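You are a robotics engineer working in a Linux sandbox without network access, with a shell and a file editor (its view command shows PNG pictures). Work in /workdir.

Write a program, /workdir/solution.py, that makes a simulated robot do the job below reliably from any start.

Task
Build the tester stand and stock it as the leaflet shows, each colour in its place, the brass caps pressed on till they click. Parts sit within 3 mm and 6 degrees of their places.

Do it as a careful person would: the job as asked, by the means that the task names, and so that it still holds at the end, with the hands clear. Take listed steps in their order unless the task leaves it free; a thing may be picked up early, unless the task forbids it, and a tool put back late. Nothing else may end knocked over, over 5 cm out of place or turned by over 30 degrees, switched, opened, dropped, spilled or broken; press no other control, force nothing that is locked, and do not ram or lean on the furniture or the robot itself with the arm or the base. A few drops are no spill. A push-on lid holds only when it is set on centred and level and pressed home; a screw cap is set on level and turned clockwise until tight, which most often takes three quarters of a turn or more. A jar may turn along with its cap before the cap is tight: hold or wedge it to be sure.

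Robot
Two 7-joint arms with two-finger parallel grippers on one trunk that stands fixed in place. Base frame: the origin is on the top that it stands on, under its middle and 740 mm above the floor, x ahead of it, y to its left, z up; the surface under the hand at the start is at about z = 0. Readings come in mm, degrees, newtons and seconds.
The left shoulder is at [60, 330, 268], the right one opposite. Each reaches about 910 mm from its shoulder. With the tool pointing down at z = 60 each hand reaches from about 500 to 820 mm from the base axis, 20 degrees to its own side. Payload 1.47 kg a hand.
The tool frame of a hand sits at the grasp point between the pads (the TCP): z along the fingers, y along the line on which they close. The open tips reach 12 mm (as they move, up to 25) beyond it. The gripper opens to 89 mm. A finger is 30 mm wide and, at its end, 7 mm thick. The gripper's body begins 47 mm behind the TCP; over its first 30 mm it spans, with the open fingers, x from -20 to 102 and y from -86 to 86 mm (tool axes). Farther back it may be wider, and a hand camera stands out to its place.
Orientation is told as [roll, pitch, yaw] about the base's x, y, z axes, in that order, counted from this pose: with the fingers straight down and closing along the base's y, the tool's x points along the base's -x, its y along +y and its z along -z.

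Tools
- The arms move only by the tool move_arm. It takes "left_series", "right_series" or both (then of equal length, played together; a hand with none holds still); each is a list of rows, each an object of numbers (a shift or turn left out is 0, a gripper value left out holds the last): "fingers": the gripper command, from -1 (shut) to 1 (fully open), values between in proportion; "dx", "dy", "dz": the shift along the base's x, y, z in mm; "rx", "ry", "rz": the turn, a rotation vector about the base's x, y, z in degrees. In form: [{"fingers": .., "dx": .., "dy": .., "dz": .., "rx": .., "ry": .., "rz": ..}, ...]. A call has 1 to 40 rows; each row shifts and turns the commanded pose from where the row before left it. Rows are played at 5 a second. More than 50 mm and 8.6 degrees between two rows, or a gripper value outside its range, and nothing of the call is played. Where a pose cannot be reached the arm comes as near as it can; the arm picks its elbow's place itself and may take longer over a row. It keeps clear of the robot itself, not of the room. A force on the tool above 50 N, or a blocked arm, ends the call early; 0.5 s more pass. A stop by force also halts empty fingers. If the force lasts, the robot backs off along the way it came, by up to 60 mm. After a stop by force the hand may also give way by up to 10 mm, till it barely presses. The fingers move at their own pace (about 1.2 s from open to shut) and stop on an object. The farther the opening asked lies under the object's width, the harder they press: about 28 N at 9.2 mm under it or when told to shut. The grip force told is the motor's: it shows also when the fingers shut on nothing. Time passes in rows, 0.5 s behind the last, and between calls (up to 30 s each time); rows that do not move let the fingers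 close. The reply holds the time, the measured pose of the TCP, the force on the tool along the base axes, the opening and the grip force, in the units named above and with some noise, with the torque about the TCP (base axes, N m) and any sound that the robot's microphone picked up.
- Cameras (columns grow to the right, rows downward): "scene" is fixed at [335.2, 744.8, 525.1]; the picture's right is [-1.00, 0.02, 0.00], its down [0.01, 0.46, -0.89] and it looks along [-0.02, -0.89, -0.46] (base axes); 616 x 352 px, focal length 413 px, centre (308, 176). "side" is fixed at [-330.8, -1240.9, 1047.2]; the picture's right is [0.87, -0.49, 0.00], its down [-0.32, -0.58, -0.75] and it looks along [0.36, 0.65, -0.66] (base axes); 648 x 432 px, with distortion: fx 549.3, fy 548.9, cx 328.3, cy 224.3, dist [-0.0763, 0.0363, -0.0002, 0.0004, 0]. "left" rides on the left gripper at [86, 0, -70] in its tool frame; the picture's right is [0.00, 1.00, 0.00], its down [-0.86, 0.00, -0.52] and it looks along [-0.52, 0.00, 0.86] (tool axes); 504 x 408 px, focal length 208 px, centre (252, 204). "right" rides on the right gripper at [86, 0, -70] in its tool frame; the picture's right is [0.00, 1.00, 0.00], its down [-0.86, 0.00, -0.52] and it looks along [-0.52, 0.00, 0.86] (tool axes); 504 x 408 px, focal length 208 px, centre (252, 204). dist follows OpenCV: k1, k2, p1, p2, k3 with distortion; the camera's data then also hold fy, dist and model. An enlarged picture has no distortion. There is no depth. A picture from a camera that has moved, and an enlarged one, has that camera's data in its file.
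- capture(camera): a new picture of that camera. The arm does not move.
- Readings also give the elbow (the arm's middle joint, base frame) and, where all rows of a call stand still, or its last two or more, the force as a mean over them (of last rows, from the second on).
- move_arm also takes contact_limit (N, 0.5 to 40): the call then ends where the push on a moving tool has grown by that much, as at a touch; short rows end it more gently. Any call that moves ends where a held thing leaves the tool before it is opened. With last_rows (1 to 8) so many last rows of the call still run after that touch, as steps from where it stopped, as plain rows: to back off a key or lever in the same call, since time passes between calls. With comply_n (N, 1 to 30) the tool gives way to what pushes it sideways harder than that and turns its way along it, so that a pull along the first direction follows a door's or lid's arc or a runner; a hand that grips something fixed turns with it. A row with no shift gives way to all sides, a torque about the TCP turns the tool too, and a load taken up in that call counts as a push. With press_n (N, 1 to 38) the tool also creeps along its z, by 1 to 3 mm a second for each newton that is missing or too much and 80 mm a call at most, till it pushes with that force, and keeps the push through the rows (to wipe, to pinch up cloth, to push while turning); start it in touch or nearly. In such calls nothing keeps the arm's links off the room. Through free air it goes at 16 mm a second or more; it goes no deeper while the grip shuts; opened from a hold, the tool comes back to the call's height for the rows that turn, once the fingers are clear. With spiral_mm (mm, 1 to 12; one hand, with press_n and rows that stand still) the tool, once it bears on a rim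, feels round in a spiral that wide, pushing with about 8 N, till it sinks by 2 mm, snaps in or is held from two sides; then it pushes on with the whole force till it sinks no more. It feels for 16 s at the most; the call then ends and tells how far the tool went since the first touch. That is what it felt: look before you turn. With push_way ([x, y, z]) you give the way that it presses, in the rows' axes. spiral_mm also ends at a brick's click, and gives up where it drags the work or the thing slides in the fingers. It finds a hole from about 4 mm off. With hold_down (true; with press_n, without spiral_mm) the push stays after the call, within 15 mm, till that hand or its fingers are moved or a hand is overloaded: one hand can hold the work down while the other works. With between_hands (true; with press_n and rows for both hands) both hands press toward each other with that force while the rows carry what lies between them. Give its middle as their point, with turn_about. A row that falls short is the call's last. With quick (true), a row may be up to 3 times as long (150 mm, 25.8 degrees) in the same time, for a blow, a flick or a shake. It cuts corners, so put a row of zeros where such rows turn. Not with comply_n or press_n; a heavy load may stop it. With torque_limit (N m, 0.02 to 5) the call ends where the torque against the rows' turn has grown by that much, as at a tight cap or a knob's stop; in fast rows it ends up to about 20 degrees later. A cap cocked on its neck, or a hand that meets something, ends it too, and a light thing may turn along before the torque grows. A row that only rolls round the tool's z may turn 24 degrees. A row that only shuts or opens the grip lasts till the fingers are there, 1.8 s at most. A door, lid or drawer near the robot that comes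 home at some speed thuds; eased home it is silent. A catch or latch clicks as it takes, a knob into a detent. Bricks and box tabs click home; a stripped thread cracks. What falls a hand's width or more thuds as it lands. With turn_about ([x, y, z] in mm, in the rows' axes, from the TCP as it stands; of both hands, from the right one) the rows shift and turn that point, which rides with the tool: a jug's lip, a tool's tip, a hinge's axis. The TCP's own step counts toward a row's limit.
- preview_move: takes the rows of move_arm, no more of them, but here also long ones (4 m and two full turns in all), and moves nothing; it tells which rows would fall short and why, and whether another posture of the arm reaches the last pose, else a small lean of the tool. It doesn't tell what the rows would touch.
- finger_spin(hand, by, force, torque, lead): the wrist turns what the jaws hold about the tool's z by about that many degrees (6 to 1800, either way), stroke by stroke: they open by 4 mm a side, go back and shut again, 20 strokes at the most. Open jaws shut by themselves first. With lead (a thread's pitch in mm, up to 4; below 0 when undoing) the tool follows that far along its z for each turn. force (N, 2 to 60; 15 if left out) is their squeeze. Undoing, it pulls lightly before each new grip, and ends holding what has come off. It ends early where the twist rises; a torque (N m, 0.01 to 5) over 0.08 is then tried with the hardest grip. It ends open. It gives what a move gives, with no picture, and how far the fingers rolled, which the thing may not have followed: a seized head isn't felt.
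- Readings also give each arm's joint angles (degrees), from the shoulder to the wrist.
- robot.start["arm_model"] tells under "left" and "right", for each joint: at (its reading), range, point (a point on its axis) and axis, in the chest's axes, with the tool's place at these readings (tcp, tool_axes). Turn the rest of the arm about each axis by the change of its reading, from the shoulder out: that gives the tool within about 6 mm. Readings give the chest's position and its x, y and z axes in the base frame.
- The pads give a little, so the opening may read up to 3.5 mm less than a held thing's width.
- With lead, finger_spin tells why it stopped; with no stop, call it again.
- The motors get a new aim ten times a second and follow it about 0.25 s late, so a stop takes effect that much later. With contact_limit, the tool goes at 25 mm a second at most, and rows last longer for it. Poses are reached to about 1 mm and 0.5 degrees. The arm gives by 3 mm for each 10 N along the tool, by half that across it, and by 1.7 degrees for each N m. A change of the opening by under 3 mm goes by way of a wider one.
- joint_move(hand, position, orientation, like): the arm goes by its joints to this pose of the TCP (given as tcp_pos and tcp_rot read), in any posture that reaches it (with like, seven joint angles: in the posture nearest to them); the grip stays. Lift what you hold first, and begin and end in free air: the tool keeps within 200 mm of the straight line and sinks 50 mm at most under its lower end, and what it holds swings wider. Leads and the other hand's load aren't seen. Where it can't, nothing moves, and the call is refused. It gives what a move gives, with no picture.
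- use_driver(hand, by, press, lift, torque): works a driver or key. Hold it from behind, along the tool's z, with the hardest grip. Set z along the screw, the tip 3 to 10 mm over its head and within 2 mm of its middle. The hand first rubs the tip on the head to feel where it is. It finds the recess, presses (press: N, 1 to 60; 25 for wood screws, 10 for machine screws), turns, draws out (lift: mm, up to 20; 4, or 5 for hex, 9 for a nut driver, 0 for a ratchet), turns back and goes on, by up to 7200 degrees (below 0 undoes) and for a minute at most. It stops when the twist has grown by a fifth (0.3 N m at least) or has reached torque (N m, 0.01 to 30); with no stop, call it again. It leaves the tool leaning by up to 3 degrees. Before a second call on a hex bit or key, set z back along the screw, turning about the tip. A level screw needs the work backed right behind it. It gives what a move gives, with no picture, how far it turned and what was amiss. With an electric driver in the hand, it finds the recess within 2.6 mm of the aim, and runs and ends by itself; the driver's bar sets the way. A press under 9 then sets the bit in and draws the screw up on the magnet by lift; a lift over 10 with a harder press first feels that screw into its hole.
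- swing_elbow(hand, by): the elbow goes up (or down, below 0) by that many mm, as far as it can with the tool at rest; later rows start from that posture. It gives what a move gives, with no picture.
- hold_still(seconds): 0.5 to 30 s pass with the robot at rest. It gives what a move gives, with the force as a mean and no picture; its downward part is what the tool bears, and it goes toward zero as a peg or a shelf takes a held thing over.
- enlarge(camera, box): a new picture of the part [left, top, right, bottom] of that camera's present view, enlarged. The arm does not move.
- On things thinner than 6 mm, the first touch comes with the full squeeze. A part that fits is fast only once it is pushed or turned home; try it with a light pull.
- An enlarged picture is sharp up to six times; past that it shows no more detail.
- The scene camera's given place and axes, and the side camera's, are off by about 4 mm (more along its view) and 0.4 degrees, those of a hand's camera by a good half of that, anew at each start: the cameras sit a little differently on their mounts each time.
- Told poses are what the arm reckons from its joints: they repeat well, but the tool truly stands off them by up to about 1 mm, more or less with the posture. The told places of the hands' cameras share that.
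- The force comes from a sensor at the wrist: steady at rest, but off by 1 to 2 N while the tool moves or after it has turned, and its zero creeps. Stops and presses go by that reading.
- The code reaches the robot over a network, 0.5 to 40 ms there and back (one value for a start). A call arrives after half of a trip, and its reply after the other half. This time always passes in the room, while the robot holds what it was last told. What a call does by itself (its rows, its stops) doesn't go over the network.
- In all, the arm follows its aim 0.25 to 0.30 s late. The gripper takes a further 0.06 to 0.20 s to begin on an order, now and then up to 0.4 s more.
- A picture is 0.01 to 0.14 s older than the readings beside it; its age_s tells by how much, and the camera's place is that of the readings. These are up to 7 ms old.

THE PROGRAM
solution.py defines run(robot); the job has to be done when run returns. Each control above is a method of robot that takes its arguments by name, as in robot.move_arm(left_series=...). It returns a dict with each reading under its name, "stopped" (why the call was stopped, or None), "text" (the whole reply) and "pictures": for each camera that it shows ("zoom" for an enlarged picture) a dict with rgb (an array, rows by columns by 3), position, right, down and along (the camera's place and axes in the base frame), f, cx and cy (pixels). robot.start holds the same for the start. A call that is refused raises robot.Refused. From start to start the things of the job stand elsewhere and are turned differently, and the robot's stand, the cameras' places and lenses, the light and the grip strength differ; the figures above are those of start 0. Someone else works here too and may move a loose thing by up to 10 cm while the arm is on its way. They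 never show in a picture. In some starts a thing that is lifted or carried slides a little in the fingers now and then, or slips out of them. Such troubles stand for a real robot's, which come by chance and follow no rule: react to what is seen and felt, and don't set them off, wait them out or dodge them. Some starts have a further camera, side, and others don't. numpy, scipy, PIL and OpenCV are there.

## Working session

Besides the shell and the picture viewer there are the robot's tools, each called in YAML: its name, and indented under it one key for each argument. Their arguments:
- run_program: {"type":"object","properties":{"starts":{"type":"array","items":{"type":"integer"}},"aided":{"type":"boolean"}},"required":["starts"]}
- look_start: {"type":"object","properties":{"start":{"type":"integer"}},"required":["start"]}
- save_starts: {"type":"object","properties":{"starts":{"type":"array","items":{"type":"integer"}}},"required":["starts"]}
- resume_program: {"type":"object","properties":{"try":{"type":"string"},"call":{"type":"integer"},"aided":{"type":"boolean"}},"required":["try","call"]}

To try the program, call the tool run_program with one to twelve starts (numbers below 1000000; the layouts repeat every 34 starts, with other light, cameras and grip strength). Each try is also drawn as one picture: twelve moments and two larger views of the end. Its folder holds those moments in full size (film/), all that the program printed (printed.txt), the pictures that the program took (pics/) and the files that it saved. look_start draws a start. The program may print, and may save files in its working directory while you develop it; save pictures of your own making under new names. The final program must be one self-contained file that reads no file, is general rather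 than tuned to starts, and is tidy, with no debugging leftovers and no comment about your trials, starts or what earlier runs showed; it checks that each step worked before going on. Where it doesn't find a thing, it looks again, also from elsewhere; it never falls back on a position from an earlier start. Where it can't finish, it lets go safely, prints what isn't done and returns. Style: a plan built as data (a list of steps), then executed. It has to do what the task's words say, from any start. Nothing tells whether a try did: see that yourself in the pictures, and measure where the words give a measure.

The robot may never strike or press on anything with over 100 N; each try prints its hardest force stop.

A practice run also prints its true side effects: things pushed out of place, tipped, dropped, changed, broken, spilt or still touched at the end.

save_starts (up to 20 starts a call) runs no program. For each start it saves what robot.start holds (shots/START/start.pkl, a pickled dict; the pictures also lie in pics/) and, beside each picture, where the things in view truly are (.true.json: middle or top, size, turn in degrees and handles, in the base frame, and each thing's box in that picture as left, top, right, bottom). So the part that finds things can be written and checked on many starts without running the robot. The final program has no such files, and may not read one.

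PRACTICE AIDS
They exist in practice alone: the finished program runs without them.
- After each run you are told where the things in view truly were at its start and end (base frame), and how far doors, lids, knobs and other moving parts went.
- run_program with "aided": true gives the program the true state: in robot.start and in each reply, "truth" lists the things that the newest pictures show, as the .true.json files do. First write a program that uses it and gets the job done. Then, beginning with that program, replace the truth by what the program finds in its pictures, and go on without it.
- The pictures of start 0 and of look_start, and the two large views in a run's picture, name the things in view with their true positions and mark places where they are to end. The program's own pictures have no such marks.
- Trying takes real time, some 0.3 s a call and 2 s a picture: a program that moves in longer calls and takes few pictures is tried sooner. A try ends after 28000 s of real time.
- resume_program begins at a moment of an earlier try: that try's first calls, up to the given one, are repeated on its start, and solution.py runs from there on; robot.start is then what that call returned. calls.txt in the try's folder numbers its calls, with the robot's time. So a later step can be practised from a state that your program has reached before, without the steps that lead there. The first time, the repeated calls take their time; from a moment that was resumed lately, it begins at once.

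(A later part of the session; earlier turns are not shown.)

run_program:
  starts: [20,21,22,23,24,25,26,27,28,29,30,31]
  aided: false

```text
start 20: the program ran to its end; ended at 1864 s after 914 calls; force stops 0; side effects: none; picture: runs/035_start20/film.png
truly, at the start (base frame, mm): tester stand base middle [280.0, -120.0, 13.0], turned -90.0 degrees; shelf cheek middle [240.0, -395.0, 49.0], turned -90.0 degrees; forked post middle [460.0, -395.0, 120.0], turned -90.0 degrees; shelf cheek middle [325.0, -395.0, 49.0], turned -90.0 degrees; forked post middle [460.0, -340.0, 120.0], turned -90.0 degrees; bottle shelf middle [345.0, -513.0, 19.0], turned 0.0 degrees; header sign middle [345.0, -450.0, 35.0], turned 0.0 degrees; purple serum tester middle [346.0, 189.0, 57.0], turned -146.0 degrees; purple cream tester middle [439.0, 309.0, 25.0], turned 5.0 degrees; purple name plate middle [335.0, -337.0, 26.0], turned -90.0 degrees; pink serum tester middle [414.0, -1.0, 48.0], turned -138.0 degrees; pink cream tester middle [114.0, 206.0, 20.0], turned 88.0 degrees; pink name plate middle [225.0, -337.0, 26.0], turned -90.0 degrees; green serum tester middle [542.0, -134.0, 48.0], turned -113.0 degrees; green cream tester middle [434.0, 220.0, 29.0], turned 152.0 degrees; green name plate middle [390.0, -337.0, 26.0], turned -90.0 degrees
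truly, at the end (base frame, mm): tester stand base middle [280.0, -120.0, 13.0], turned -90.0 degrees; shelf cheek middle [306.0, -252.0, 50.0], turned 90.0 degrees; forked post middle [462.0, -403.0, 120.0], turned -91.0 degrees; shelf cheek middle [306.0, 12.0, 50.0], turned -90.0 degrees; forked post middle [463.0, -348.0, 120.0], turned -91.0 degrees; bottle shelf middle [561.0, -225.0, 10.0], turned 90.0 degrees; header sign middle [345.0, -457.0, 35.0], turned -1.0 degrees; purple serum tester middle [562.0, -319.0, 53.0], turned -124.0 degrees; purple cream tester middle [440.0, 310.0, 25.0], turned 5.0 degrees; purple name plate middle [338.0, -342.0, 26.0], turned -91.0 degrees; pink serum tester middle [561.0, -256.0, 53.0], turned 34.0 degrees; pink cream tester middle [114.0, 206.0, 20.0], turned 88.0 degrees; pink name plate middle [228.0, -340.0, 26.0], turned -91.0 degrees; green serum tester middle [561.0, -195.0, 53.0], turned 164.0 degrees; green cream tester middle [434.0, 221.0, 29.0], turned 152.0 degrees; green name plate middle [393.0, -344.0, 26.0], turned -91.0 degrees
cheek at -132 mm: the cheek does not go in
purple serum bottle at -93 mm: the yellow serum bottle is not where it was
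pink serum bottle at -31 mm: the yellow serum bottle is not where it was
yellow serum bottle at +93 mm: the yellow serum bottle does not go in
purple serum bottle at -93 mm: the purple serum bottle is not where it was
purple serum bottle at -93 mm: the purple serum bottle is not seen in its seat
shelf at +0 mm: the pink serum bottle is not where it was
shelf at +0 mm: the shelf is not seen in the fingers
shelf at +0 mm: the shelf does not go in
shelf at +0 mm: the part or the base is not found
shelf at +0 mm: the part or the base is not found
shelf at +0 mm: the shelf is not where it was
shelf at +0 mm: the part or the base is not found
shelf at +0 mm: the jaws missed the shelf
shelf at +0 mm: there is no way to take the part
shelf at +0 mm: the shelf is not where it was
shelf at +0 mm: the jaws missed the shelf
shelf at +0 mm: the shelf is not where it was
shelf at +0 mm: the part or the base is not found
Not done: shelf at +0 mm; purple serum bottle at -93 mm; pink serum bottle at -31 mm; green serum bottle at +31 mm; yellow serum bottle at +93 mm; purple cream jar at -93 mm; pink cream jar at -31 mm; green cream jar at +31 mm; yellow cream jar at +93 mm; purple name plate at -93 mm; pink name plate at -31 mm; green name plate at +31 mm; yellow name plate at +93 mm; forked post at -110 mm; forked post at +110 mm; header sign at +0 mm; brass cap at -110 mm; brass cap at +110 mm

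start 21: the program ran to its end; ended at 975 s after 598 calls; force stops 0; side effects: none; picture: runs/035_start21/film.png
truly, at the start (base frame, mm): tester stand base middle [223.0, -27.0, 13.0], turned -175.0 degrees; shelf cheek middle [256.0, -293.0, 49.0], turned -91.0 degrees; forked post middle [476.0, -298.0, 120.0], turned -91.0 degrees; shelf cheek middle [341.0, -295.0, 49.0], turned -91.0 degrees; forked post middle [478.0, -243.0, 120.0], turned -91.0 degrees; bottle shelf middle [500.0, -411.0, 19.0], turned -179.0 degrees; header sign middle [360.0, -350.0, 35.0], turned -1.0 degrees; purple serum tester middle [444.0, -68.0, 48.0], turned 6.0 degrees; purple cream tester middle [276.0, 171.0, 29.0], turned 177.0 degrees; purple name plate middle [353.0, -237.0, 26.0], turned -91.0 degrees; pink serum tester middle [155.0, 254.0, 48.0], turned -25.0 degrees; pink cream tester middle [335.0, 177.0, 29.0], turned 88.0 degrees; pink name plate middle [243.0, -234.0, 26.0], turned -91.0 degrees; green serum tester middle [247.0, 480.0, 48.0], turned 22.0 degrees; green cream tester middle [249.0, 367.0, 29.0], turned -98.0 degrees; green name plate middle [408.0, -239.0, 26.0], turned -91.0 degrees
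truly, at the end (base frame, mm): tester stand base middle [223.0, -27.0, 13.0], turned -175.0 degrees; shelf cheek middle [357.0, -42.0, 50.0], turned 5.0 degrees; forked post middle [339.0, -88.0, 121.0], turned 5.0 degrees; shelf cheek middle [94.0, -63.0, 50.0], turned -175.0 degrees; forked post middle [119.0, -106.0, 121.0], turned -175.0 degrees; bottle shelf middle [226.0, -52.0, 80.0], turned 5.0 degrees; header sign middle [229.0, -97.0, 192.0], turned 5.0 degrees; purple serum tester middle [320.0, -44.0, 123.0], turned 110.0 degrees; purple cream tester middle [314.0, 12.0, 30.0], turned 142.0 degrees; purple name plate middle [310.0, 53.0, 27.0], turned -176.0 degrees; pink serum tester middle [258.0, -50.0, 123.0], turned -96.0 degrees; pink cream tester middle [252.0, 8.0, 30.0], turned 167.0 degrees; pink name plate middle [248.0, 48.0, 27.0], turned 5.0 degrees; green serum tester middle [196.0, -55.0, 123.0], turned 10.0 degrees; green cream tester middle [190.0, 3.0, 30.0], turned -54.0 degrees; green name plate middle [187.0, 43.0, 27.0], turned -175.0 degrees
green name plate at +31 mm: no free way for the right arm
green name plate at +31 mm: the green name plate is not where it was
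The stand is built and stocked.

start 22: the program ran to its end; ended at 816 s after 533 calls; force stops 0; side effects: none; picture: runs/035_start22/film.png
truly, at the start (base frame, mm): tester stand base middle [256.0, -117.0, 13.0], turned -169.0 degrees; shelf cheek middle [240.0, -395.0, 49.0], turned -90.0 degrees; forked post middle [460.0, -395.0, 120.0], turned -90.0 degrees; shelf cheek middle [325.0, -395.0, 49.0], turned -90.0 degrees; forked post middle [460.0, -340.0, 120.0], turned -90.0 degrees; bottle shelf middle [360.0, -553.0, 18.0], turned 11.0 degrees; header sign middle [345.0, -450.0, 35.0], turned 0.0 degrees; purple serum tester middle [401.0, 342.0, 48.0], turned -6.0 degrees; purple cream tester middle [282.0, 359.0, 20.0], turned -100.0 degrees; purple name plate middle [335.0, -337.0, 26.0], turned -90.0 degrees; pink serum tester middle [436.0, 99.0, 57.0], turned 33.0 degrees; pink cream tester middle [160.0, 52.0, 20.0], turned -117.0 degrees; pink name plate middle [225.0, -337.0, 26.0], turned -90.0 degrees; green serum tester middle [537.0, -204.0, 48.0], turned -80.0 degrees; green cream tester middle [208.0, 208.0, 29.0], turned 59.0 degrees; green name plate middle [390.0, -337.0, 26.0], turned -90.0 degrees
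truly, at the end (base frame, mm): tester stand base middle [256.0, -117.0, 13.0], turned -169.0 degrees; shelf cheek middle [132.0, -167.0, 50.0], turned 11.0 degrees; forked post middle [378.0, -165.0, 121.0], turned 11.0 degrees; shelf cheek middle [391.0, -118.0, 50.0], turned 11.0 degrees; forked post middle [161.0, -207.0, 121.0], turned 11.0 degrees; bottle shelf middle [262.0, -143.0, 80.0], turned 11.0 degrees; header sign middle [271.0, -186.0, 192.0], turned 11.0 degrees; purple serum tester middle [354.0, -125.0, 123.0], turned -106.0 degrees; purple cream tester middle [341.0, -68.0, 30.0], turned 62.0 degrees; purple name plate middle [334.0, -29.0, 27.0], turned 11.0 degrees; pink serum tester middle [293.0, -137.0, 123.0], turned 32.0 degrees; pink cream tester middle [280.0, -79.0, 30.0], turned -30.0 degrees; pink name plate middle [274.0, -41.0, 27.0], turned 11.0 degrees; green serum tester middle [232.0, -149.0, 123.0], turned 162.0 degrees; green cream tester middle [220.0, -92.0, 30.0], turned 127.0 degrees; green name plate middle [212.0, -52.0, 27.0], turned -169.0 degrees
The stand is built and stocked.

start 23: the program ran to its end; ended at 979 s after 621 calls; force stops 0; side effects: none; picture: runs/035_start23/film.png
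truly, at the start (base frame, mm): tester stand base middle [273.0, -119.0, 13.0], turned -91.0 degrees; shelf cheek middle [241.0, -390.0, 49.0], turned -96.0 degrees; forked post middle [460.0, -412.0, 120.0], turned -96.0 degrees; shelf cheek middle [326.0, -398.0, 49.0], turned -96.0 degrees; forked post middle [465.0, -357.0, 120.0], turned -96.0 degrees; bottle shelf middle [399.0, -603.0, 16.0], turned -155.0 degrees; header sign middle [340.0, -455.0, 35.0], turned -6.0 degrees; purple serum tester middle [440.0, -58.0, 48.0], turned 35.0 degrees; purple cream tester middle [233.0, 338.0, 20.0], turned 128.0 degrees; purple name plate middle [341.0, -341.0, 26.0], turned -96.0 degrees; pink serum tester middle [390.0, 150.0, 57.0], turned -60.0 degrees; pink cream tester middle [603.0, -85.0, 20.0], turned -5.0 degrees; pink name plate middle [232.0, -331.0, 26.0], turned -96.0 degrees; green serum tester middle [304.0, 241.0, 57.0], turned -154.0 degrees; green cream tester middle [218.0, 174.0, 29.0], turned 20.0 degrees; green name plate middle [396.0, -347.0, 26.0], turned -96.0 degrees
truly, at the end (base frame, mm): tester stand base middle [273.0, -119.0, 13.0], turned -91.0 degrees; shelf cheek middle [297.0, -252.0, 50.0], turned -91.0 degrees; forked post middle [346.0, -11.0, 121.0], turned 89.0 degrees; shelf cheek middle [303.0, 12.0, 50.0], turned 89.0 degrees; forked post middle [341.0, -231.0, 121.0], turned 88.0 degrees; bottle shelf middle [300.0, -119.0, 80.0], turned -91.0 degrees; header sign middle [344.0, -120.0, 192.0], turned 89.0 degrees; purple serum tester middle [303.0, -26.0, 123.0], turned -48.0 degrees; purple cream tester middle [244.0, -26.0, 30.0], turned -40.0 degrees; purple name plate middle [204.0, -24.0, 27.0], turned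 -91.0 degrees; pink serum tester middle [301.0, -88.0, 123.0], turned -159.0 degrees; pink cream tester middle [243.0, -87.0, 30.0], turned -64.0 degrees; pink name plate middle [203.0, -86.0, 27.0], turned 89.0 degrees; green serum tester middle [300.0, -150.0, 123.0], turned 151.0 degrees; green cream tester middle [240.0, -149.0, 30.0], turned -145.0 degrees; green name plate middle [201.0, -148.0, 27.0], turned -92.0 degrees
purple serum bottle at -93 mm: the purple serum bottle slipped out of the fingers
header sign at +0 mm: the header sign slipped out of the fingers
brass cap at -110 mm: the brass cap slipped out of the fingers
The stand is built and stocked.

start 24: the program ran to its end; ended at 944 s after 560 calls; force stops 0; side effects: none; picture: runs/035_start24/film.png
truly, at the start (base frame, mm): tester stand base middle [263.0, -213.0, 13.0], turned -88.0 degrees; shelf cheek middle [264.0, -501.0, 49.0], turned -89.0 degrees; forked post middle [483.0, -496.0, 120.0], turned -89.0 degrees; shelf cheek middle [348.0, -499.0, 49.0], turned -89.0 degrees; forked post middle [482.0, -441.0, 120.0], turned -89.0 degrees; bottle shelf middle [426.0, -678.0, 17.0], turned 152.0 degrees; header sign middle [370.0, -553.0, 35.0], turned 1.0 degrees; purple serum tester middle [152.0, 131.0, 48.0], turned -133.0 degrees; purple cream tester middle [331.0, 237.0, 20.0], turned -4.0 degrees; purple name plate middle [357.0, -441.0, 26.0], turned -89.0 degrees; pink serum tester middle [252.0, 47.0, 57.0], turned 70.0 degrees; pink cream tester middle [524.0, -174.0, 20.0], turned -67.0 degrees; pink name plate middle [247.0, -443.0, 26.0], turned -89.0 degrees; green serum tester middle [447.0, -138.0, 48.0], turned -23.0 degrees; green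 cream tester middle [321.0, 71.0, 29.0], turned 72.0 degrees; green name plate middle [412.0, -439.0, 26.0], turned -89.0 degrees
truly, at the end (base frame, mm): tester stand base middle [263.0, -213.0, 13.0], turned -88.0 degrees; shelf cheek middle [295.0, -343.0, 50.0], turned -88.0 degrees; forked post middle [338.0, -320.0, 121.0], turned 92.0 degrees; shelf cheek middle [285.0, -79.0, 50.0], turned -88.0 degrees; forked post middle [330.0, -100.0, 121.0], turned 92.0 degrees; bottle shelf middle [290.0, -211.0, 80.0], turned 92.0 degrees; header sign middle [334.0, -210.0, 192.0], turned 92.0 degrees; purple serum tester middle [287.0, -118.0, 123.0], turned -72.0 degrees; purple cream tester middle [229.0, -121.0, 30.0], turned -152.0 degrees; purple name plate middle [188.0, -122.0, 27.0], turned -88.0 degrees; pink serum tester middle [289.0, -180.0, 123.0], turned -71.0 degrees; pink cream tester middle [230.0, -184.0, 30.0], turned -76.0 degrees; pink name plate middle [191.0, -184.0, 27.0], turned -88.0 degrees; green serum tester middle [291.0, -242.0, 123.0], turned 176.0 degrees; green cream tester middle [233.0, -245.0, 30.0], turned 151.0 degrees; green name plate middle [193.0, -246.0, 27.0], turned -88.0 degrees
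brass cap at +110 mm: the hand does not get down to the brass cap
The stand is built and stocked.

start 25: the program ran to its end; ended at 862 s after 540 calls; force stops 0; side effects: none; picture: runs/035_start25/film.png
truly, at the start (base frame, mm): tester stand base middle [280.0, -20.0, 13.0], turned -90.0 degrees; shelf cheek middle [231.0, -289.0, 49.0], turned -95.0 degrees; forked post middle [451.0, -310.0, 120.0], turned -95.0 degrees; shelf cheek middle [316.0, -297.0, 49.0], turned -95.0 degrees; forked post middle [456.0, -255.0, 120.0], turned -95.0 degrees; bottle shelf middle [289.0, -479.0, 16.0], turned -26.0 degrees; header sign middle [331.0, -354.0, 35.0], turned -5.0 degrees; purple serum tester middle [230.0, 242.0, 57.0], turned 170.0 degrees; purple cream tester middle [82.0, 167.0, 20.0], turned -15.0 degrees; purple name plate middle [331.0, -240.0, 26.0], turned -95.0 degrees; pink serum tester middle [221.0, 371.0, 57.0], turned -85.0 degrees; pink cream tester middle [449.0, -7.0, 20.0], turned 56.0 degrees; pink name plate middle [222.0, -230.0, 26.0], turned -95.0 degrees; green serum tester middle [128.0, 261.0, 48.0], turned -98.0 degrees; green cream tester middle [285.0, 470.0, 20.0], turned 96.0 degrees; green name plate middle [386.0, -245.0, 26.0], turned -95.0 degrees
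truly, at the end (base frame, mm): tester stand base middle [280.0, -20.0, 13.0], turned -90.0 degrees; shelf cheek middle [306.0, -152.0, 50.0], turned -90.0 degrees; forked post middle [350.0, -130.0, 121.0], turned 90.0 degrees; shelf cheek middle [306.0, 112.0, 50.0], turned 90.0 degrees; forked post middle [350.0, 90.0, 121.0], turned -90.0 degrees; bottle shelf middle [307.0, -20.0, 80.0], turned 90.0 degrees; header sign middle [350.0, -20.0, 192.0], turned 90.0 degrees; purple serum tester middle [307.0, 73.0, 123.0], turned 179.0 degrees; purple cream tester middle [248.0, 73.0, 30.0], turned -110.0 degrees; purple name plate middle [208.0, 73.0, 27.0], turned -90.0 degrees; pink serum tester middle [307.0, 11.0, 123.0], turned -66.0 degrees; pink cream tester middle [247.0, 11.0, 30.0], turned -172.0 degrees; pink name plate middle [208.0, 11.0, 27.0], turned 90.0 degrees; green serum tester middle [307.0, -51.0, 123.0], turned -104.0 degrees; green cream tester middle [248.0, -51.0, 30.0], turned -63.0 degrees; green name plate middle [208.0, -51.0, 27.0], turned -90.0 degrees
The stand is built and stocked.

start 26: the program ran to its end; ended at 948 s after 580 calls; force stops 0; side effects: none; picture: runs/035_start26/film.png
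truly, at the start (base frame, mm): tester stand base middle [280.0, -220.0, 13.0], turned -90.0 degrees; shelf cheek middle [246.0, -500.0, 49.0], turned -89.0 degrees; forked post middle [466.0, -494.0, 120.0], turned -89.0 degrees; shelf cheek middle [331.0, -497.0, 49.0], turned -89.0 degrees; forked post middle [465.0, -439.0, 120.0], turned -89.0 degrees; bottle shelf middle [348.0, -644.0, 19.0], turned -175.0 degrees; header sign middle [353.0, -552.0, 35.0], turned 1.0 degrees; purple serum tester middle [428.0, -137.0, 48.0], turned 52.0 degrees; purple cream tester middle [127.0, 157.0, 20.0], turned -46.0 degrees; purple name plate middle [340.0, -439.0, 26.0], turned -89.0 degrees; pink serum tester middle [267.0, 267.0, 48.0], turned 174.0 degrees; pink cream tester middle [255.0, 105.0, 29.0], turned 55.0 degrees; pink name plate middle [230.0, -442.0, 26.0], turned -89.0 degrees; green serum tester middle [79.0, 47.0, 48.0], turned -174.0 degrees; green cream tester middle [433.0, 152.0, 29.0], turned -165.0 degrees; green name plate middle [395.0, -438.0, 26.0], turned -89.0 degrees
truly, at the end (base frame, mm): tester stand base middle [280.0, -220.0, 13.0], turned -90.0 degrees; shelf cheek middle [307.0, -352.0, 50.0], turned -90.0 degrees; forked post middle [350.0, -109.0, 121.0], turned -90.0 degrees; shelf cheek middle [306.0, -88.0, 50.0], turned 90.0 degrees; forked post middle [350.0, -330.0, 121.0], turned 90.0 degrees; bottle shelf middle [307.0, -219.0, 80.0], turned 90.0 degrees; header sign middle [351.0, -219.0, 192.0], turned -90.0 degrees; purple serum tester middle [307.0, -126.0, 123.0], turned 112.0 degrees; purple cream tester middle [248.0, -127.0, 30.0], turned 132.0 degrees; purple name plate middle [208.0, -126.0, 27.0],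 turned -90.0 degrees; pink serum tester middle [307.0, -188.0, 123.0], turned 118.0 degrees; pink cream tester middle [248.0, -189.0, 30.0], turned -147.0 degrees; pink name plate middle [209.0, -189.0, 27.0], turned -90.0 degrees; green serum tester middle [308.0, -250.0, 123.0], turned 79.0 degrees; green cream tester middle [249.0, -251.0, 30.0], turned 81.0 degrees; green name plate middle [208.0, -251.0, 27.0], turned -90.0 degrees
shelf at +0 mm: the hand does not get down to the shelf
The stand is built and stocked.

start 27: the program ran to its end; ended at 838 s after 540 calls; force stops 0; side effects: none; picture: runs/035_start27/film.png
truly, at the start (base frame, mm): tester stand base middle [262.0, -186.0, 13.0], turned 180.0 degrees; shelf cheek middle [240.0, -395.0, 49.0], turned -90.0 degrees; forked post middle [460.0, -395.0, 120.0], turned -90.0 degrees; shelf cheek middle [325.0, -395.0, 49.0], turned -90.0 degrees; forked post middle [460.0, -340.0, 120.0], turned -90.0 degrees; bottle shelf middle [271.0, -645.0, 10.0], turned 162.0 degrees; header sign middle [345.0, -450.0, 35.0], turned 0.0 degrees; purple serum tester middle [475.0, -89.0, 48.0], turned -57.0 degrees; purple cream tester middle [234.0, 224.0, 29.0], turned -135.0 degrees; purple name plate middle [335.0, -337.0, 26.0], turned -90.0 degrees; pink serum tester middle [125.0, 255.0, 48.0], turned -21.0 degrees; pink cream tester middle [86.0, 100.0, 20.0], turned -41.0 degrees; pink name plate middle [225.0, -337.0, 26.0], turned -90.0 degrees; green serum tester middle [208.0, 72.0, 57.0], turned 100.0 degrees; green cream tester middle [363.0, 173.0, 29.0], turned 2.0 degrees; green name plate middle [390.0, -337.0, 26.0], turned -90.0 degrees
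truly, at the end (base frame, mm): tester stand base middle [262.0, -186.0, 13.0], turned 180.0 degrees; shelf cheek middle [131.0, -212.0, 50.0], turned 0.0 degrees; forked post middle [372.0, -257.0, 121.0], turned -1.0 degrees; shelf cheek middle [395.0, -214.0, 50.0], turned 0.0 degrees; forked post middle [152.0, -256.0, 121.0], turned 0.0 degrees; bottle shelf middle [263.0, -213.0, 80.0], turned 180.0 degrees; header sign middle [263.0, -256.0, 192.0], turned -1.0 degrees; purple serum tester middle [357.0, -213.0, 123.0], turned 55.0 degrees; purple cream tester middle [356.0, -156.0, 30.0], turned 143.0 degrees; purple name plate middle [357.0, -115.0, 27.0], turned 0.0 degrees; pink serum tester middle [294.0, -213.0, 123.0], turned 88.0 degrees; pink cream tester middle [294.0, -154.0, 30.0], turned 48.0 degrees; pink name plate middle [294.0, -115.0, 27.0], turned -1.0 degrees; green serum tester middle [233.0, -213.0, 123.0], turned -15.0 degrees; green cream tester middle [232.0, -154.0, 30.0], turned 77.0 degrees; green name plate middle [233.0, -114.0, 27.0], turned 179.0 degrees
The stand is built and stocked.

start 28: the program ran to its end; ended at 1114 s after 680 calls; force stops 0; side effects: none; picture: runs/035_start28/film.png
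truly, at the start (base frame, mm): tester stand base middle [532.0, -157.0, 13.0], turned -1.0 degrees; shelf cheek middle [234.0, -399.0, 49.0], turned -92.0 degrees; forked post middle [453.0, -407.0, 120.0], turned -92.0 degrees; shelf cheek middle [319.0, -402.0, 49.0], turned -92.0 degrees; forked post middle [456.0, -352.0, 120.0], turned -92.0 degrees; bottle shelf middle [305.0, -595.0, 16.0], turned -144.0 degrees; header sign middle [336.0, -458.0, 35.0], turned -2.0 degrees; purple serum tester middle [382.0, 121.0, 57.0], turned -163.0 degrees; purple cream tester middle [389.0, 392.0, 20.0], turned 124.0 degrees; purple name plate middle [331.0, -345.0, 26.0], turned -92.0 degrees; pink serum tester middle [298.0, 164.0, 57.0], turned -163.0 degrees; pink cream tester middle [233.0, -166.0, 20.0], turned -136.0 degrees; pink name plate middle [221.0, -340.0, 26.0], turned -92.0 degrees; green serum tester middle [292.0, 7.0, 48.0], turned -177.0 degrees; green cream tester middle [185.0, -35.0, 20.0], turned -175.0 degrees; green name plate middle [386.0, -347.0, 26.0], turned -92.0 degrees
truly, at the end (base frame, mm): tester stand base middle [532.0, -157.0, 13.0], turned -1.0 degrees; shelf cheek middle [665.0, -134.0, 50.0], turned 179.0 degrees; forked post middle [644.0, -90.0, 121.0], turned 179.0 degrees; shelf cheek middle [401.0, -128.0, 50.0], turned 179.0 degrees; forked post middle [423.0, -85.0, 121.0], turned 179.0 degrees; bottle shelf middle [533.0, -131.0, 80.0], turned -1.0 degrees; header sign middle [534.0, -87.0, 192.0], turned 179.0 degrees; purple serum tester middle [441.0, -128.0, 123.0], turned -37.0 degrees; purple cream tester middle [439.0, -187.0, 30.0], turned -19.0 degrees; purple name plate middle [438.0, -227.0, 27.0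], turned 178.0 degrees; pink serum tester middle [503.0, -130.0, 123.0], turned 77.0 degrees; pink cream tester middle [501.0, -188.0, 30.0], turned 103.0 degrees; pink name plate middle [500.0, -228.0, 27.0], turned 179.0 degrees; green serum tester middle [565.0, -131.0, 123.0], turned -127.0 degrees; green cream tester middle [563.0, -190.0, 30.0], turned 119.0 degrees; green name plate middle [562.0, -230.0, 27.0], turned -1.0 degrees
forked post at +110 mm: the forked post does not go in
forked post at +110 mm: the forked post does not go in
The stand is built and stocked.

start 29: the program ran to its end; ended at 896 s after 577 calls; force stops 0; side effects: none; picture: runs/035_start29/film.png
truly, at the start (base frame, mm): tester stand base middle [258.0, -100.0, 13.0], turned 173.0 degrees; shelf cheek middle [241.0, -389.0, 49.0], turned -94.0 degrees; forked post middle [461.0, -406.0, 120.0], turned -94.0 degrees; shelf cheek middle [326.0, -396.0, 49.0], turned -94.0 degrees; forked post middle [465.0, -351.0, 120.0], turned -94.0 degrees; bottle shelf middle [193.0, -566.0, 10.0], turned -23.0 degrees; header sign middle [342.0, -452.0, 35.0], turned -4.0 degrees; purple serum tester middle [483.0, -67.0, 48.0], turned -107.0 degrees; purple cream tester middle [406.0, 385.0, 20.0], turned -9.0 degrees; purple name plate middle [340.0, -338.0, 26.0], turned -94.0 degrees; pink serum tester middle [375.0, 269.0, 57.0], turned 110.0 degrees; pink cream tester middle [285.0, 43.0, 24.0], turned -180.0 degrees; pink name plate middle [231.0, -330.0, 26.0], turned -94.0 degrees; green serum tester middle [534.0, -140.0, 48.0], turned -67.0 degrees; green cream tester middle [130.0, 213.0, 20.0], turned 81.0 degrees; green name plate middle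 [395.0, -343.0, 26.0], turned -94.0 degrees
truly, at the end (base frame, mm): tester stand base middle [258.0, -100.0, 13.0], turned 173.0 degrees; shelf cheek middle [124.0, -108.0, 50.0], turned -7.0 degrees; forked post middle [359.0, -183.0, 121.0], turned -7.0 degrees; shelf cheek middle [386.0, -142.0, 50.0], turned -7.0 degrees; forked post middle [140.0, -155.0, 121.0], turned 173.0 degrees; bottle shelf middle [256.0, -125.0, 80.0], turned -7.0 degrees; header sign middle [250.0, -169.0, 192.0], turned 172.0 degrees; purple serum tester middle [348.0, -137.0, 123.0], turned 92.0 degrees; purple cream tester middle [355.0, -80.0, 30.0], turned 78.0 degrees; purple name plate middle [360.0, -40.0, 27.0], turned 173.0 degrees; pink serum tester middle [287.0, -128.0, 123.0], turned -147.0 degrees; pink cream tester middle [294.0, -72.0, 30.0], turned -157.0 degrees; pink name plate middle [298.0, -32.0, 27.0], turned -7.0 degrees; green serum tester middle [225.0, -120.0, 123.0], turned -18.0 degrees; green cream tester middle [232.0, -65.0, 30.0], turned -178.0 degrees; green name plate middle [237.0, -24.0, 27.0], turned 173.0 degrees
The stand is built and stocked.

start 30: the program ran to its end; ended at 924 s after 592 calls; force stops 0; side effects: none; picture: runs/035_start30/film.png
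truly, at the start (base frame, mm): tester stand base middle [251.0, -140.0, 13.0], turned -12.0 degrees; shelf cheek middle [260.0, -391.0, 49.0], turned -93.0 degrees; forked post middle [479.0, -404.0, 120.0], turned -93.0 degrees; shelf cheek middle [345.0, -396.0, 49.0], turned -93.0 degrees; forked post middle [483.0, -350.0, 120.0], turned -93.0 degrees; bottle shelf middle [415.0, -576.0, 17.0], turned -26.0 degrees; header sign middle [361.0, -452.0, 35.0], turned -3.0 degrees; purple serum tester middle [406.0, 15.0, 48.0], turned 19.0 degrees; purple cream tester middle [252.0, 371.0, 20.0], turned 55.0 degrees; purple name plate middle [358.0, -339.0, 26.0], turned -93.0 degrees; pink serum tester middle [249.0, 238.0, 57.0], turned 80.0 degrees; pink cream tester middle [101.0, 230.0, 20.0], turned 105.0 degrees; pink name plate middle [248.0, -332.0, 26.0], turned -93.0 degrees; green serum tester middle [372.0, 90.0, 57.0], turned -15.0 degrees; green cream tester middle [143.0, 52.0, 20.0], turned 177.0 degrees; green name plate middle [413.0, -342.0, 26.0], turned -93.0 degrees
truly, at the end (base frame, mm): tester stand base middle [251.0, -140.0, 13.0], turned -12.0 degrees; shelf cheek middle [128.0, -86.0, 50.0], turned 167.0 degrees; forked post middle [374.0, -95.0, 121.0], turned 168.0 degrees; shelf cheek middle [386.0, -143.0, 50.0], turned -13.0 degrees; forked post middle [159.0, -48.0, 121.0], turned 167.0 degrees; bottle shelf middle [258.0, -114.0, 80.0], turned 167.0 degrees; header sign middle [267.0, -72.0, 192.0], turned -12.0 degrees; purple serum tester middle [167.0, -94.0, 123.0], turned -77.0 degrees; purple cream tester middle [154.0, -151.0, 30.0], turned 57.0 degrees; purple name plate middle [145.0, -190.0, 27.0], turned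 -12.0 degrees; pink serum tester middle [227.0, -107.0, 123.0], turned 107.0 degrees; pink cream tester middle [214.0, -165.0, 30.0], turned 89.0 degrees; pink name plate middle [205.0, -204.0, 27.0], turned 168.0 degrees; green serum tester middle [288.0, -121.0, 123.0], turned 126.0 degrees; green cream tester middle [274.0, -179.0, 30.0], turned 140.0 degrees; green name plate middle [266.0, -217.0, 27.0], turned -12.0 degrees
The stand is built and stocked.

start 31: the program ran to its end; ended at 877 s after 537 calls; force stops 0; side effects: none; picture: runs/035_start31/film.png
truly, at the start (base frame, mm): tester stand base middle [271.0, 178.0, 13.0], turned -85.0 degrees; shelf cheek middle [241.0, -101.0, 49.0], turned -89.0 degrees; forked post middle [461.0, -97.0, 120.0], turned -89.0 degrees; shelf cheek middle [326.0, -99.0, 49.0], turned -89.0 degrees; forked post middle [460.0, -42.0, 120.0], turned -89.0 degrees; bottle shelf middle [420.0, -256.0, 18.0], turned -17.0 degrees; header sign middle [347.0, -154.0, 35.0], turned 1.0 degrees; purple serum tester middle [310.0, 396.0, 57.0], turned -110.0 degrees; purple cream tester middle [275.0, 579.0, 29.0], turned 5.0 degrees; purple name plate middle [335.0, -41.0, 26.0], turned -89.0 degrees; pink serum tester middle [113.0, 503.0, 48.0], turned 31.0 degrees; pink cream tester middle [364.0, 541.0, 29.0], turned 87.0 degrees; pink name plate middle [225.0, -43.0, 26.0], turned -89.0 degrees; green serum tester middle [423.0, 300.0, 48.0], turned 24.0 degrees; green cream tester middle [143.0, 596.0, 20.0], turned -65.0 degrees; green name plate middle [390.0, -40.0, 26.0], turned -89.0 degrees
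truly, at the end (base frame, mm): tester stand base middle [271.0, 178.0, 13.0], turned -85.0 degrees; shelf cheek middle [310.0, 49.0, 50.0], turned -85.0 degrees; forked post middle [351.0, 75.0, 121.0], turned 95.0 degrees; shelf cheek middle [285.0, 312.0, 50.0], turned 95.0 degrees; forked post middle [331.0, 294.0, 121.0], turned 96.0 degrees; bottle shelf middle [298.0, 181.0, 80.0], turned 95.0 degrees; header sign middle [341.0, 185.0, 192.0], turned -85.0 degrees; purple serum tester middle [289.0, 273.0, 123.0], turned -39.0 degrees; purple cream tester middle [231.0, 268.0, 30.0], turned -152.0 degrees; purple name plate middle [191.0, 264.0, 27.0], turned -85.0 degrees; pink serum tester middle [295.0, 212.0, 123.0], turned 45.0 degrees; pink cream tester middle [237.0, 206.0, 30.0], turned -43.0 degrees; pink name plate middle [197.0, 202.0, 27.0], turned -85.0 degrees; green serum tester middle [301.0, 149.0, 123.0], turned 125.0 degrees; green cream tester middle [242.0, 144.0, 30.0], turned 128.0 degrees; green name plate middle [202.0, 141.0, 27.0], turned -85.0 degrees
The stand is built and stocked.
```

```bash
cd /workdir; md5sum solution.py cand_1725.py; ls runs | tail -20; ls runs/035_start20; cat runs/035_start20/printed.txt; wc -l src/*.py
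```

```text
81a6ef85c03d419a48a6018a8ac0d20a  solution.py
81a6ef85c03d419a48a6018a8ac0d20a  cand_1725.py
034_start116
034_start117
034_start118
034_start119
034_start120
034_start121
034_start136
034_start137
035_start20
035_start21
035_start22
035_start23
035_start24
035_start25
035_start26
035_start27
035_start28
035_start29
035_start30
035_start31
calls.txt
film
film.png
pics
printed.txt
solution.py
cheek at -132 mm: the cheek does not go in
purple serum bottle at -93 mm: the yellow serum bottle is not where it was
pink serum bottle at -31 mm: the yellow serum bottle is not where it was
yellow serum bottle at +93 mm: the yellow serum bottle does not go in
purple serum bottle at -93 mm: the purple serum bottle is not where it was
purple serum bottle at -93 mm: the purple serum bottle is not seen in its seat
shelf at +0 mm: the pink serum bottle is not where it was
shelf at +0 mm: the shelf is not seen in the fingers
shelf at +0 mm: the shelf does not go in
shelf at +0 mm: the part or the base is not found
shelf at +0 mm: the part or the base is not found
shelf at +0 mm: the shelf is not where it was
shelf at +0 mm: the part or the base is not found
shelf at +0 mm: the jaws missed the shelf
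shelf at +0 mm: there is no way to take the part
shelf at +0 mm: the shelf is not where it was
shelf at +0 mm: the jaws missed the shelf
shelf at +0 mm: the shelf is not where it was
shelf at +0 mm: the part or the base is not found
Not done: shelf at +0 mm; purple serum bottle at -93 mm; pink serum bottle at -31 mm; green serum bottle at +31 mm; yellow serum bottle at +93 mm; purple cream jar at -93 mm; pink cream jar at -31 mm; green cream jar at +31 mm; yellow cream jar at +93 mm; purple name plate at -93 mm; pink name plate at -31 mm; green name plate at +31 mm; yellow name plate at +93 mm; forked post at -110 mm; forked post at +110 mm; header sign at +0 mm; brass cap at -110 mm; brass cap at +110 mm
   188 src/a_geom.py
   164 src/b_arm.py
   308 src/c_parts.py
   338 src/d_vision.py
   282 src/e_motion.py
   336 src/f_finding.py
   281 src/g_grasping.py
   508 src/h_building.py
    12 src/z_main.py
  2417 total
```

View /workdir/runs/035_start20/film.png

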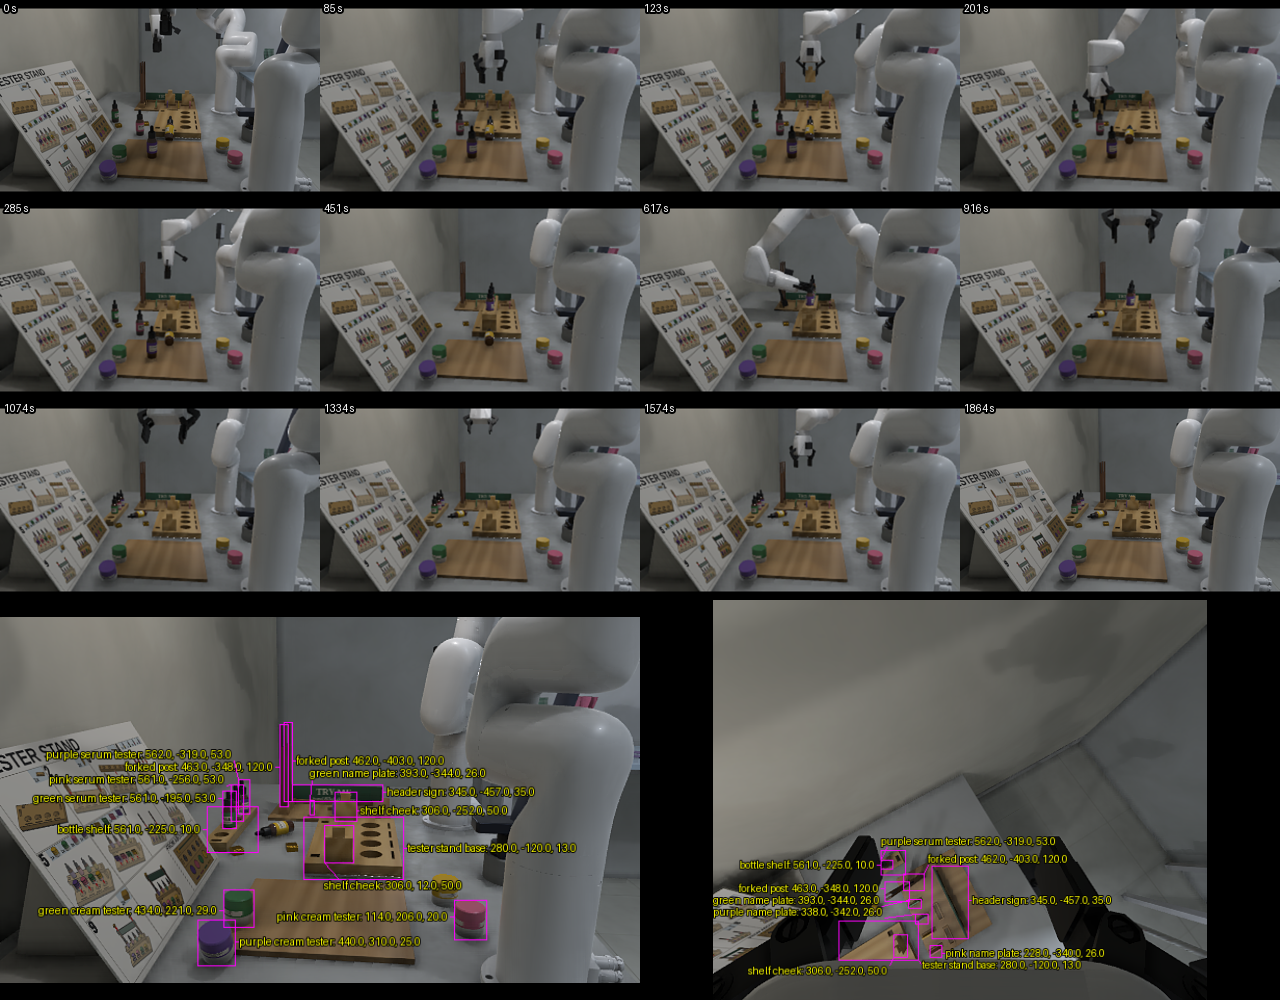

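```bash
cd /workdir; ls runs/035_start20/film; ls runs/035_start20/pics | wc -l; ls runs/035_start20/pics | head -80; head -60 runs/035_start20/calls.txt | cut -c1-200
```

```text
00_0s.png
01_85s.png
02_123s.png
03_201s.png
04_285s.png
05_451s.png
06_617s.png
07_916s.png
08_1074s.png
09_1334s.png
10_1574s.png
11_1864s.png
644
000_left.json
000_left.png
000_right.json
000_right.png
000_scene.json
000_scene.png
000_side.json
000_side.png
001_left.json
001_left.png
002_right.json
002_right.png
007_zoom.json
007_zoom.png
010_zoom.json
010_zoom.png
013_zoom.json
013_zoom.png
015_zoom.json
015_zoom.png
021_zoom.json
021_zoom.png
025_zoom.json
025_zoom.png
028_zoom.json
028_zoom.png
030_zoom.json
030_zoom.png
033_right.json
033_right.png
035_right.json
035_right.png
037_right.json
037_right.png
040_right.json
040_right.png
045_left.json
045_left.png
048_left.json
048_left.png
050_left.json
050_left.png
053_left.json
053_left.png
059_right.json
059_right.png
060_zoom.json
060_zoom.png
063_zoom.json
063_zoom.png
070_right.json
070_right.png
071_zoom.json
071_zoom.png
074_right.json
074_right.png
075_zoom.json
075_zoom.png
077_right.json
077_right.png
078_zoom.json
078_zoom.png
081_right.json
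081_right.png
082_zoom.json
082_zoom.png
084_right.json
084_right.png
085_zoom.json
085_zoom.png
087_right.json
087_right.png
088_zoom.json
088_zoom.png
091_right.json
091_right.png
092_zoom.json
092_zoom.png
094_right.json
094_right.png
1 0.0 s capture
2 0.0 s capture
3 3.6 s joint_move
4 4.7 s joint_move
5 7.5 s joint_move
6 7.5 s enlarge
7 9.8 s joint_move
8 11.5 s joint_move
9 11.5 s enlarge
10 16.6 s joint_move
11 16.6 s enlarge
12 18.8 s joint_move
13 18.8 s enlarge
14 23.1 s joint_move
15 25.5 s joint_move
16 28.7 s joint_move
17 28.7 s enlarge
18 31.5 s joint_move
19 34.4 s joint_move
20 34.4 s enlarge
21 39.4 s joint_move
22 39.4 s enlarge
23 41.0 s joint_move
24 41.0 s enlarge
25 74.5 s joint_move
26 74.5 s capture
27 77.0 s joint_move
28 77.0 s capture
29 79.3 s joint_move
30 79.3 s capture
31 84.9 s joint_move
32 84.9 s capture
33 87.3 s joint_move
34 89.0 s joint_move
35 91.8 s joint_move
36 91.8 s capture
37 97.6 s joint_move
38 97.6 s capture
39 100.2 s joint_move
40 100.2 s capture
41 103.5 s joint_move
42 103.5 s capture
43 107.3 s joint_move
44 109.8 s joint_move
45 112.1 s joint_move
46 113.4 s joint_move
47 113.4 s capture
48 113.5 s enlarge
49 116.4 s move_arm
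50 116.4 s enlarge
51 118.6 s move_arm
52 120.5 s move_arm
53 122.7 s move_arm
54 125.0 s joint_move
55 126.5 s joint_move
56 126.5 s capture
57 126.5 s enlarge
58 131.1 s move_arm
59 131.1 s capture
60 131.1 s enlarge
```

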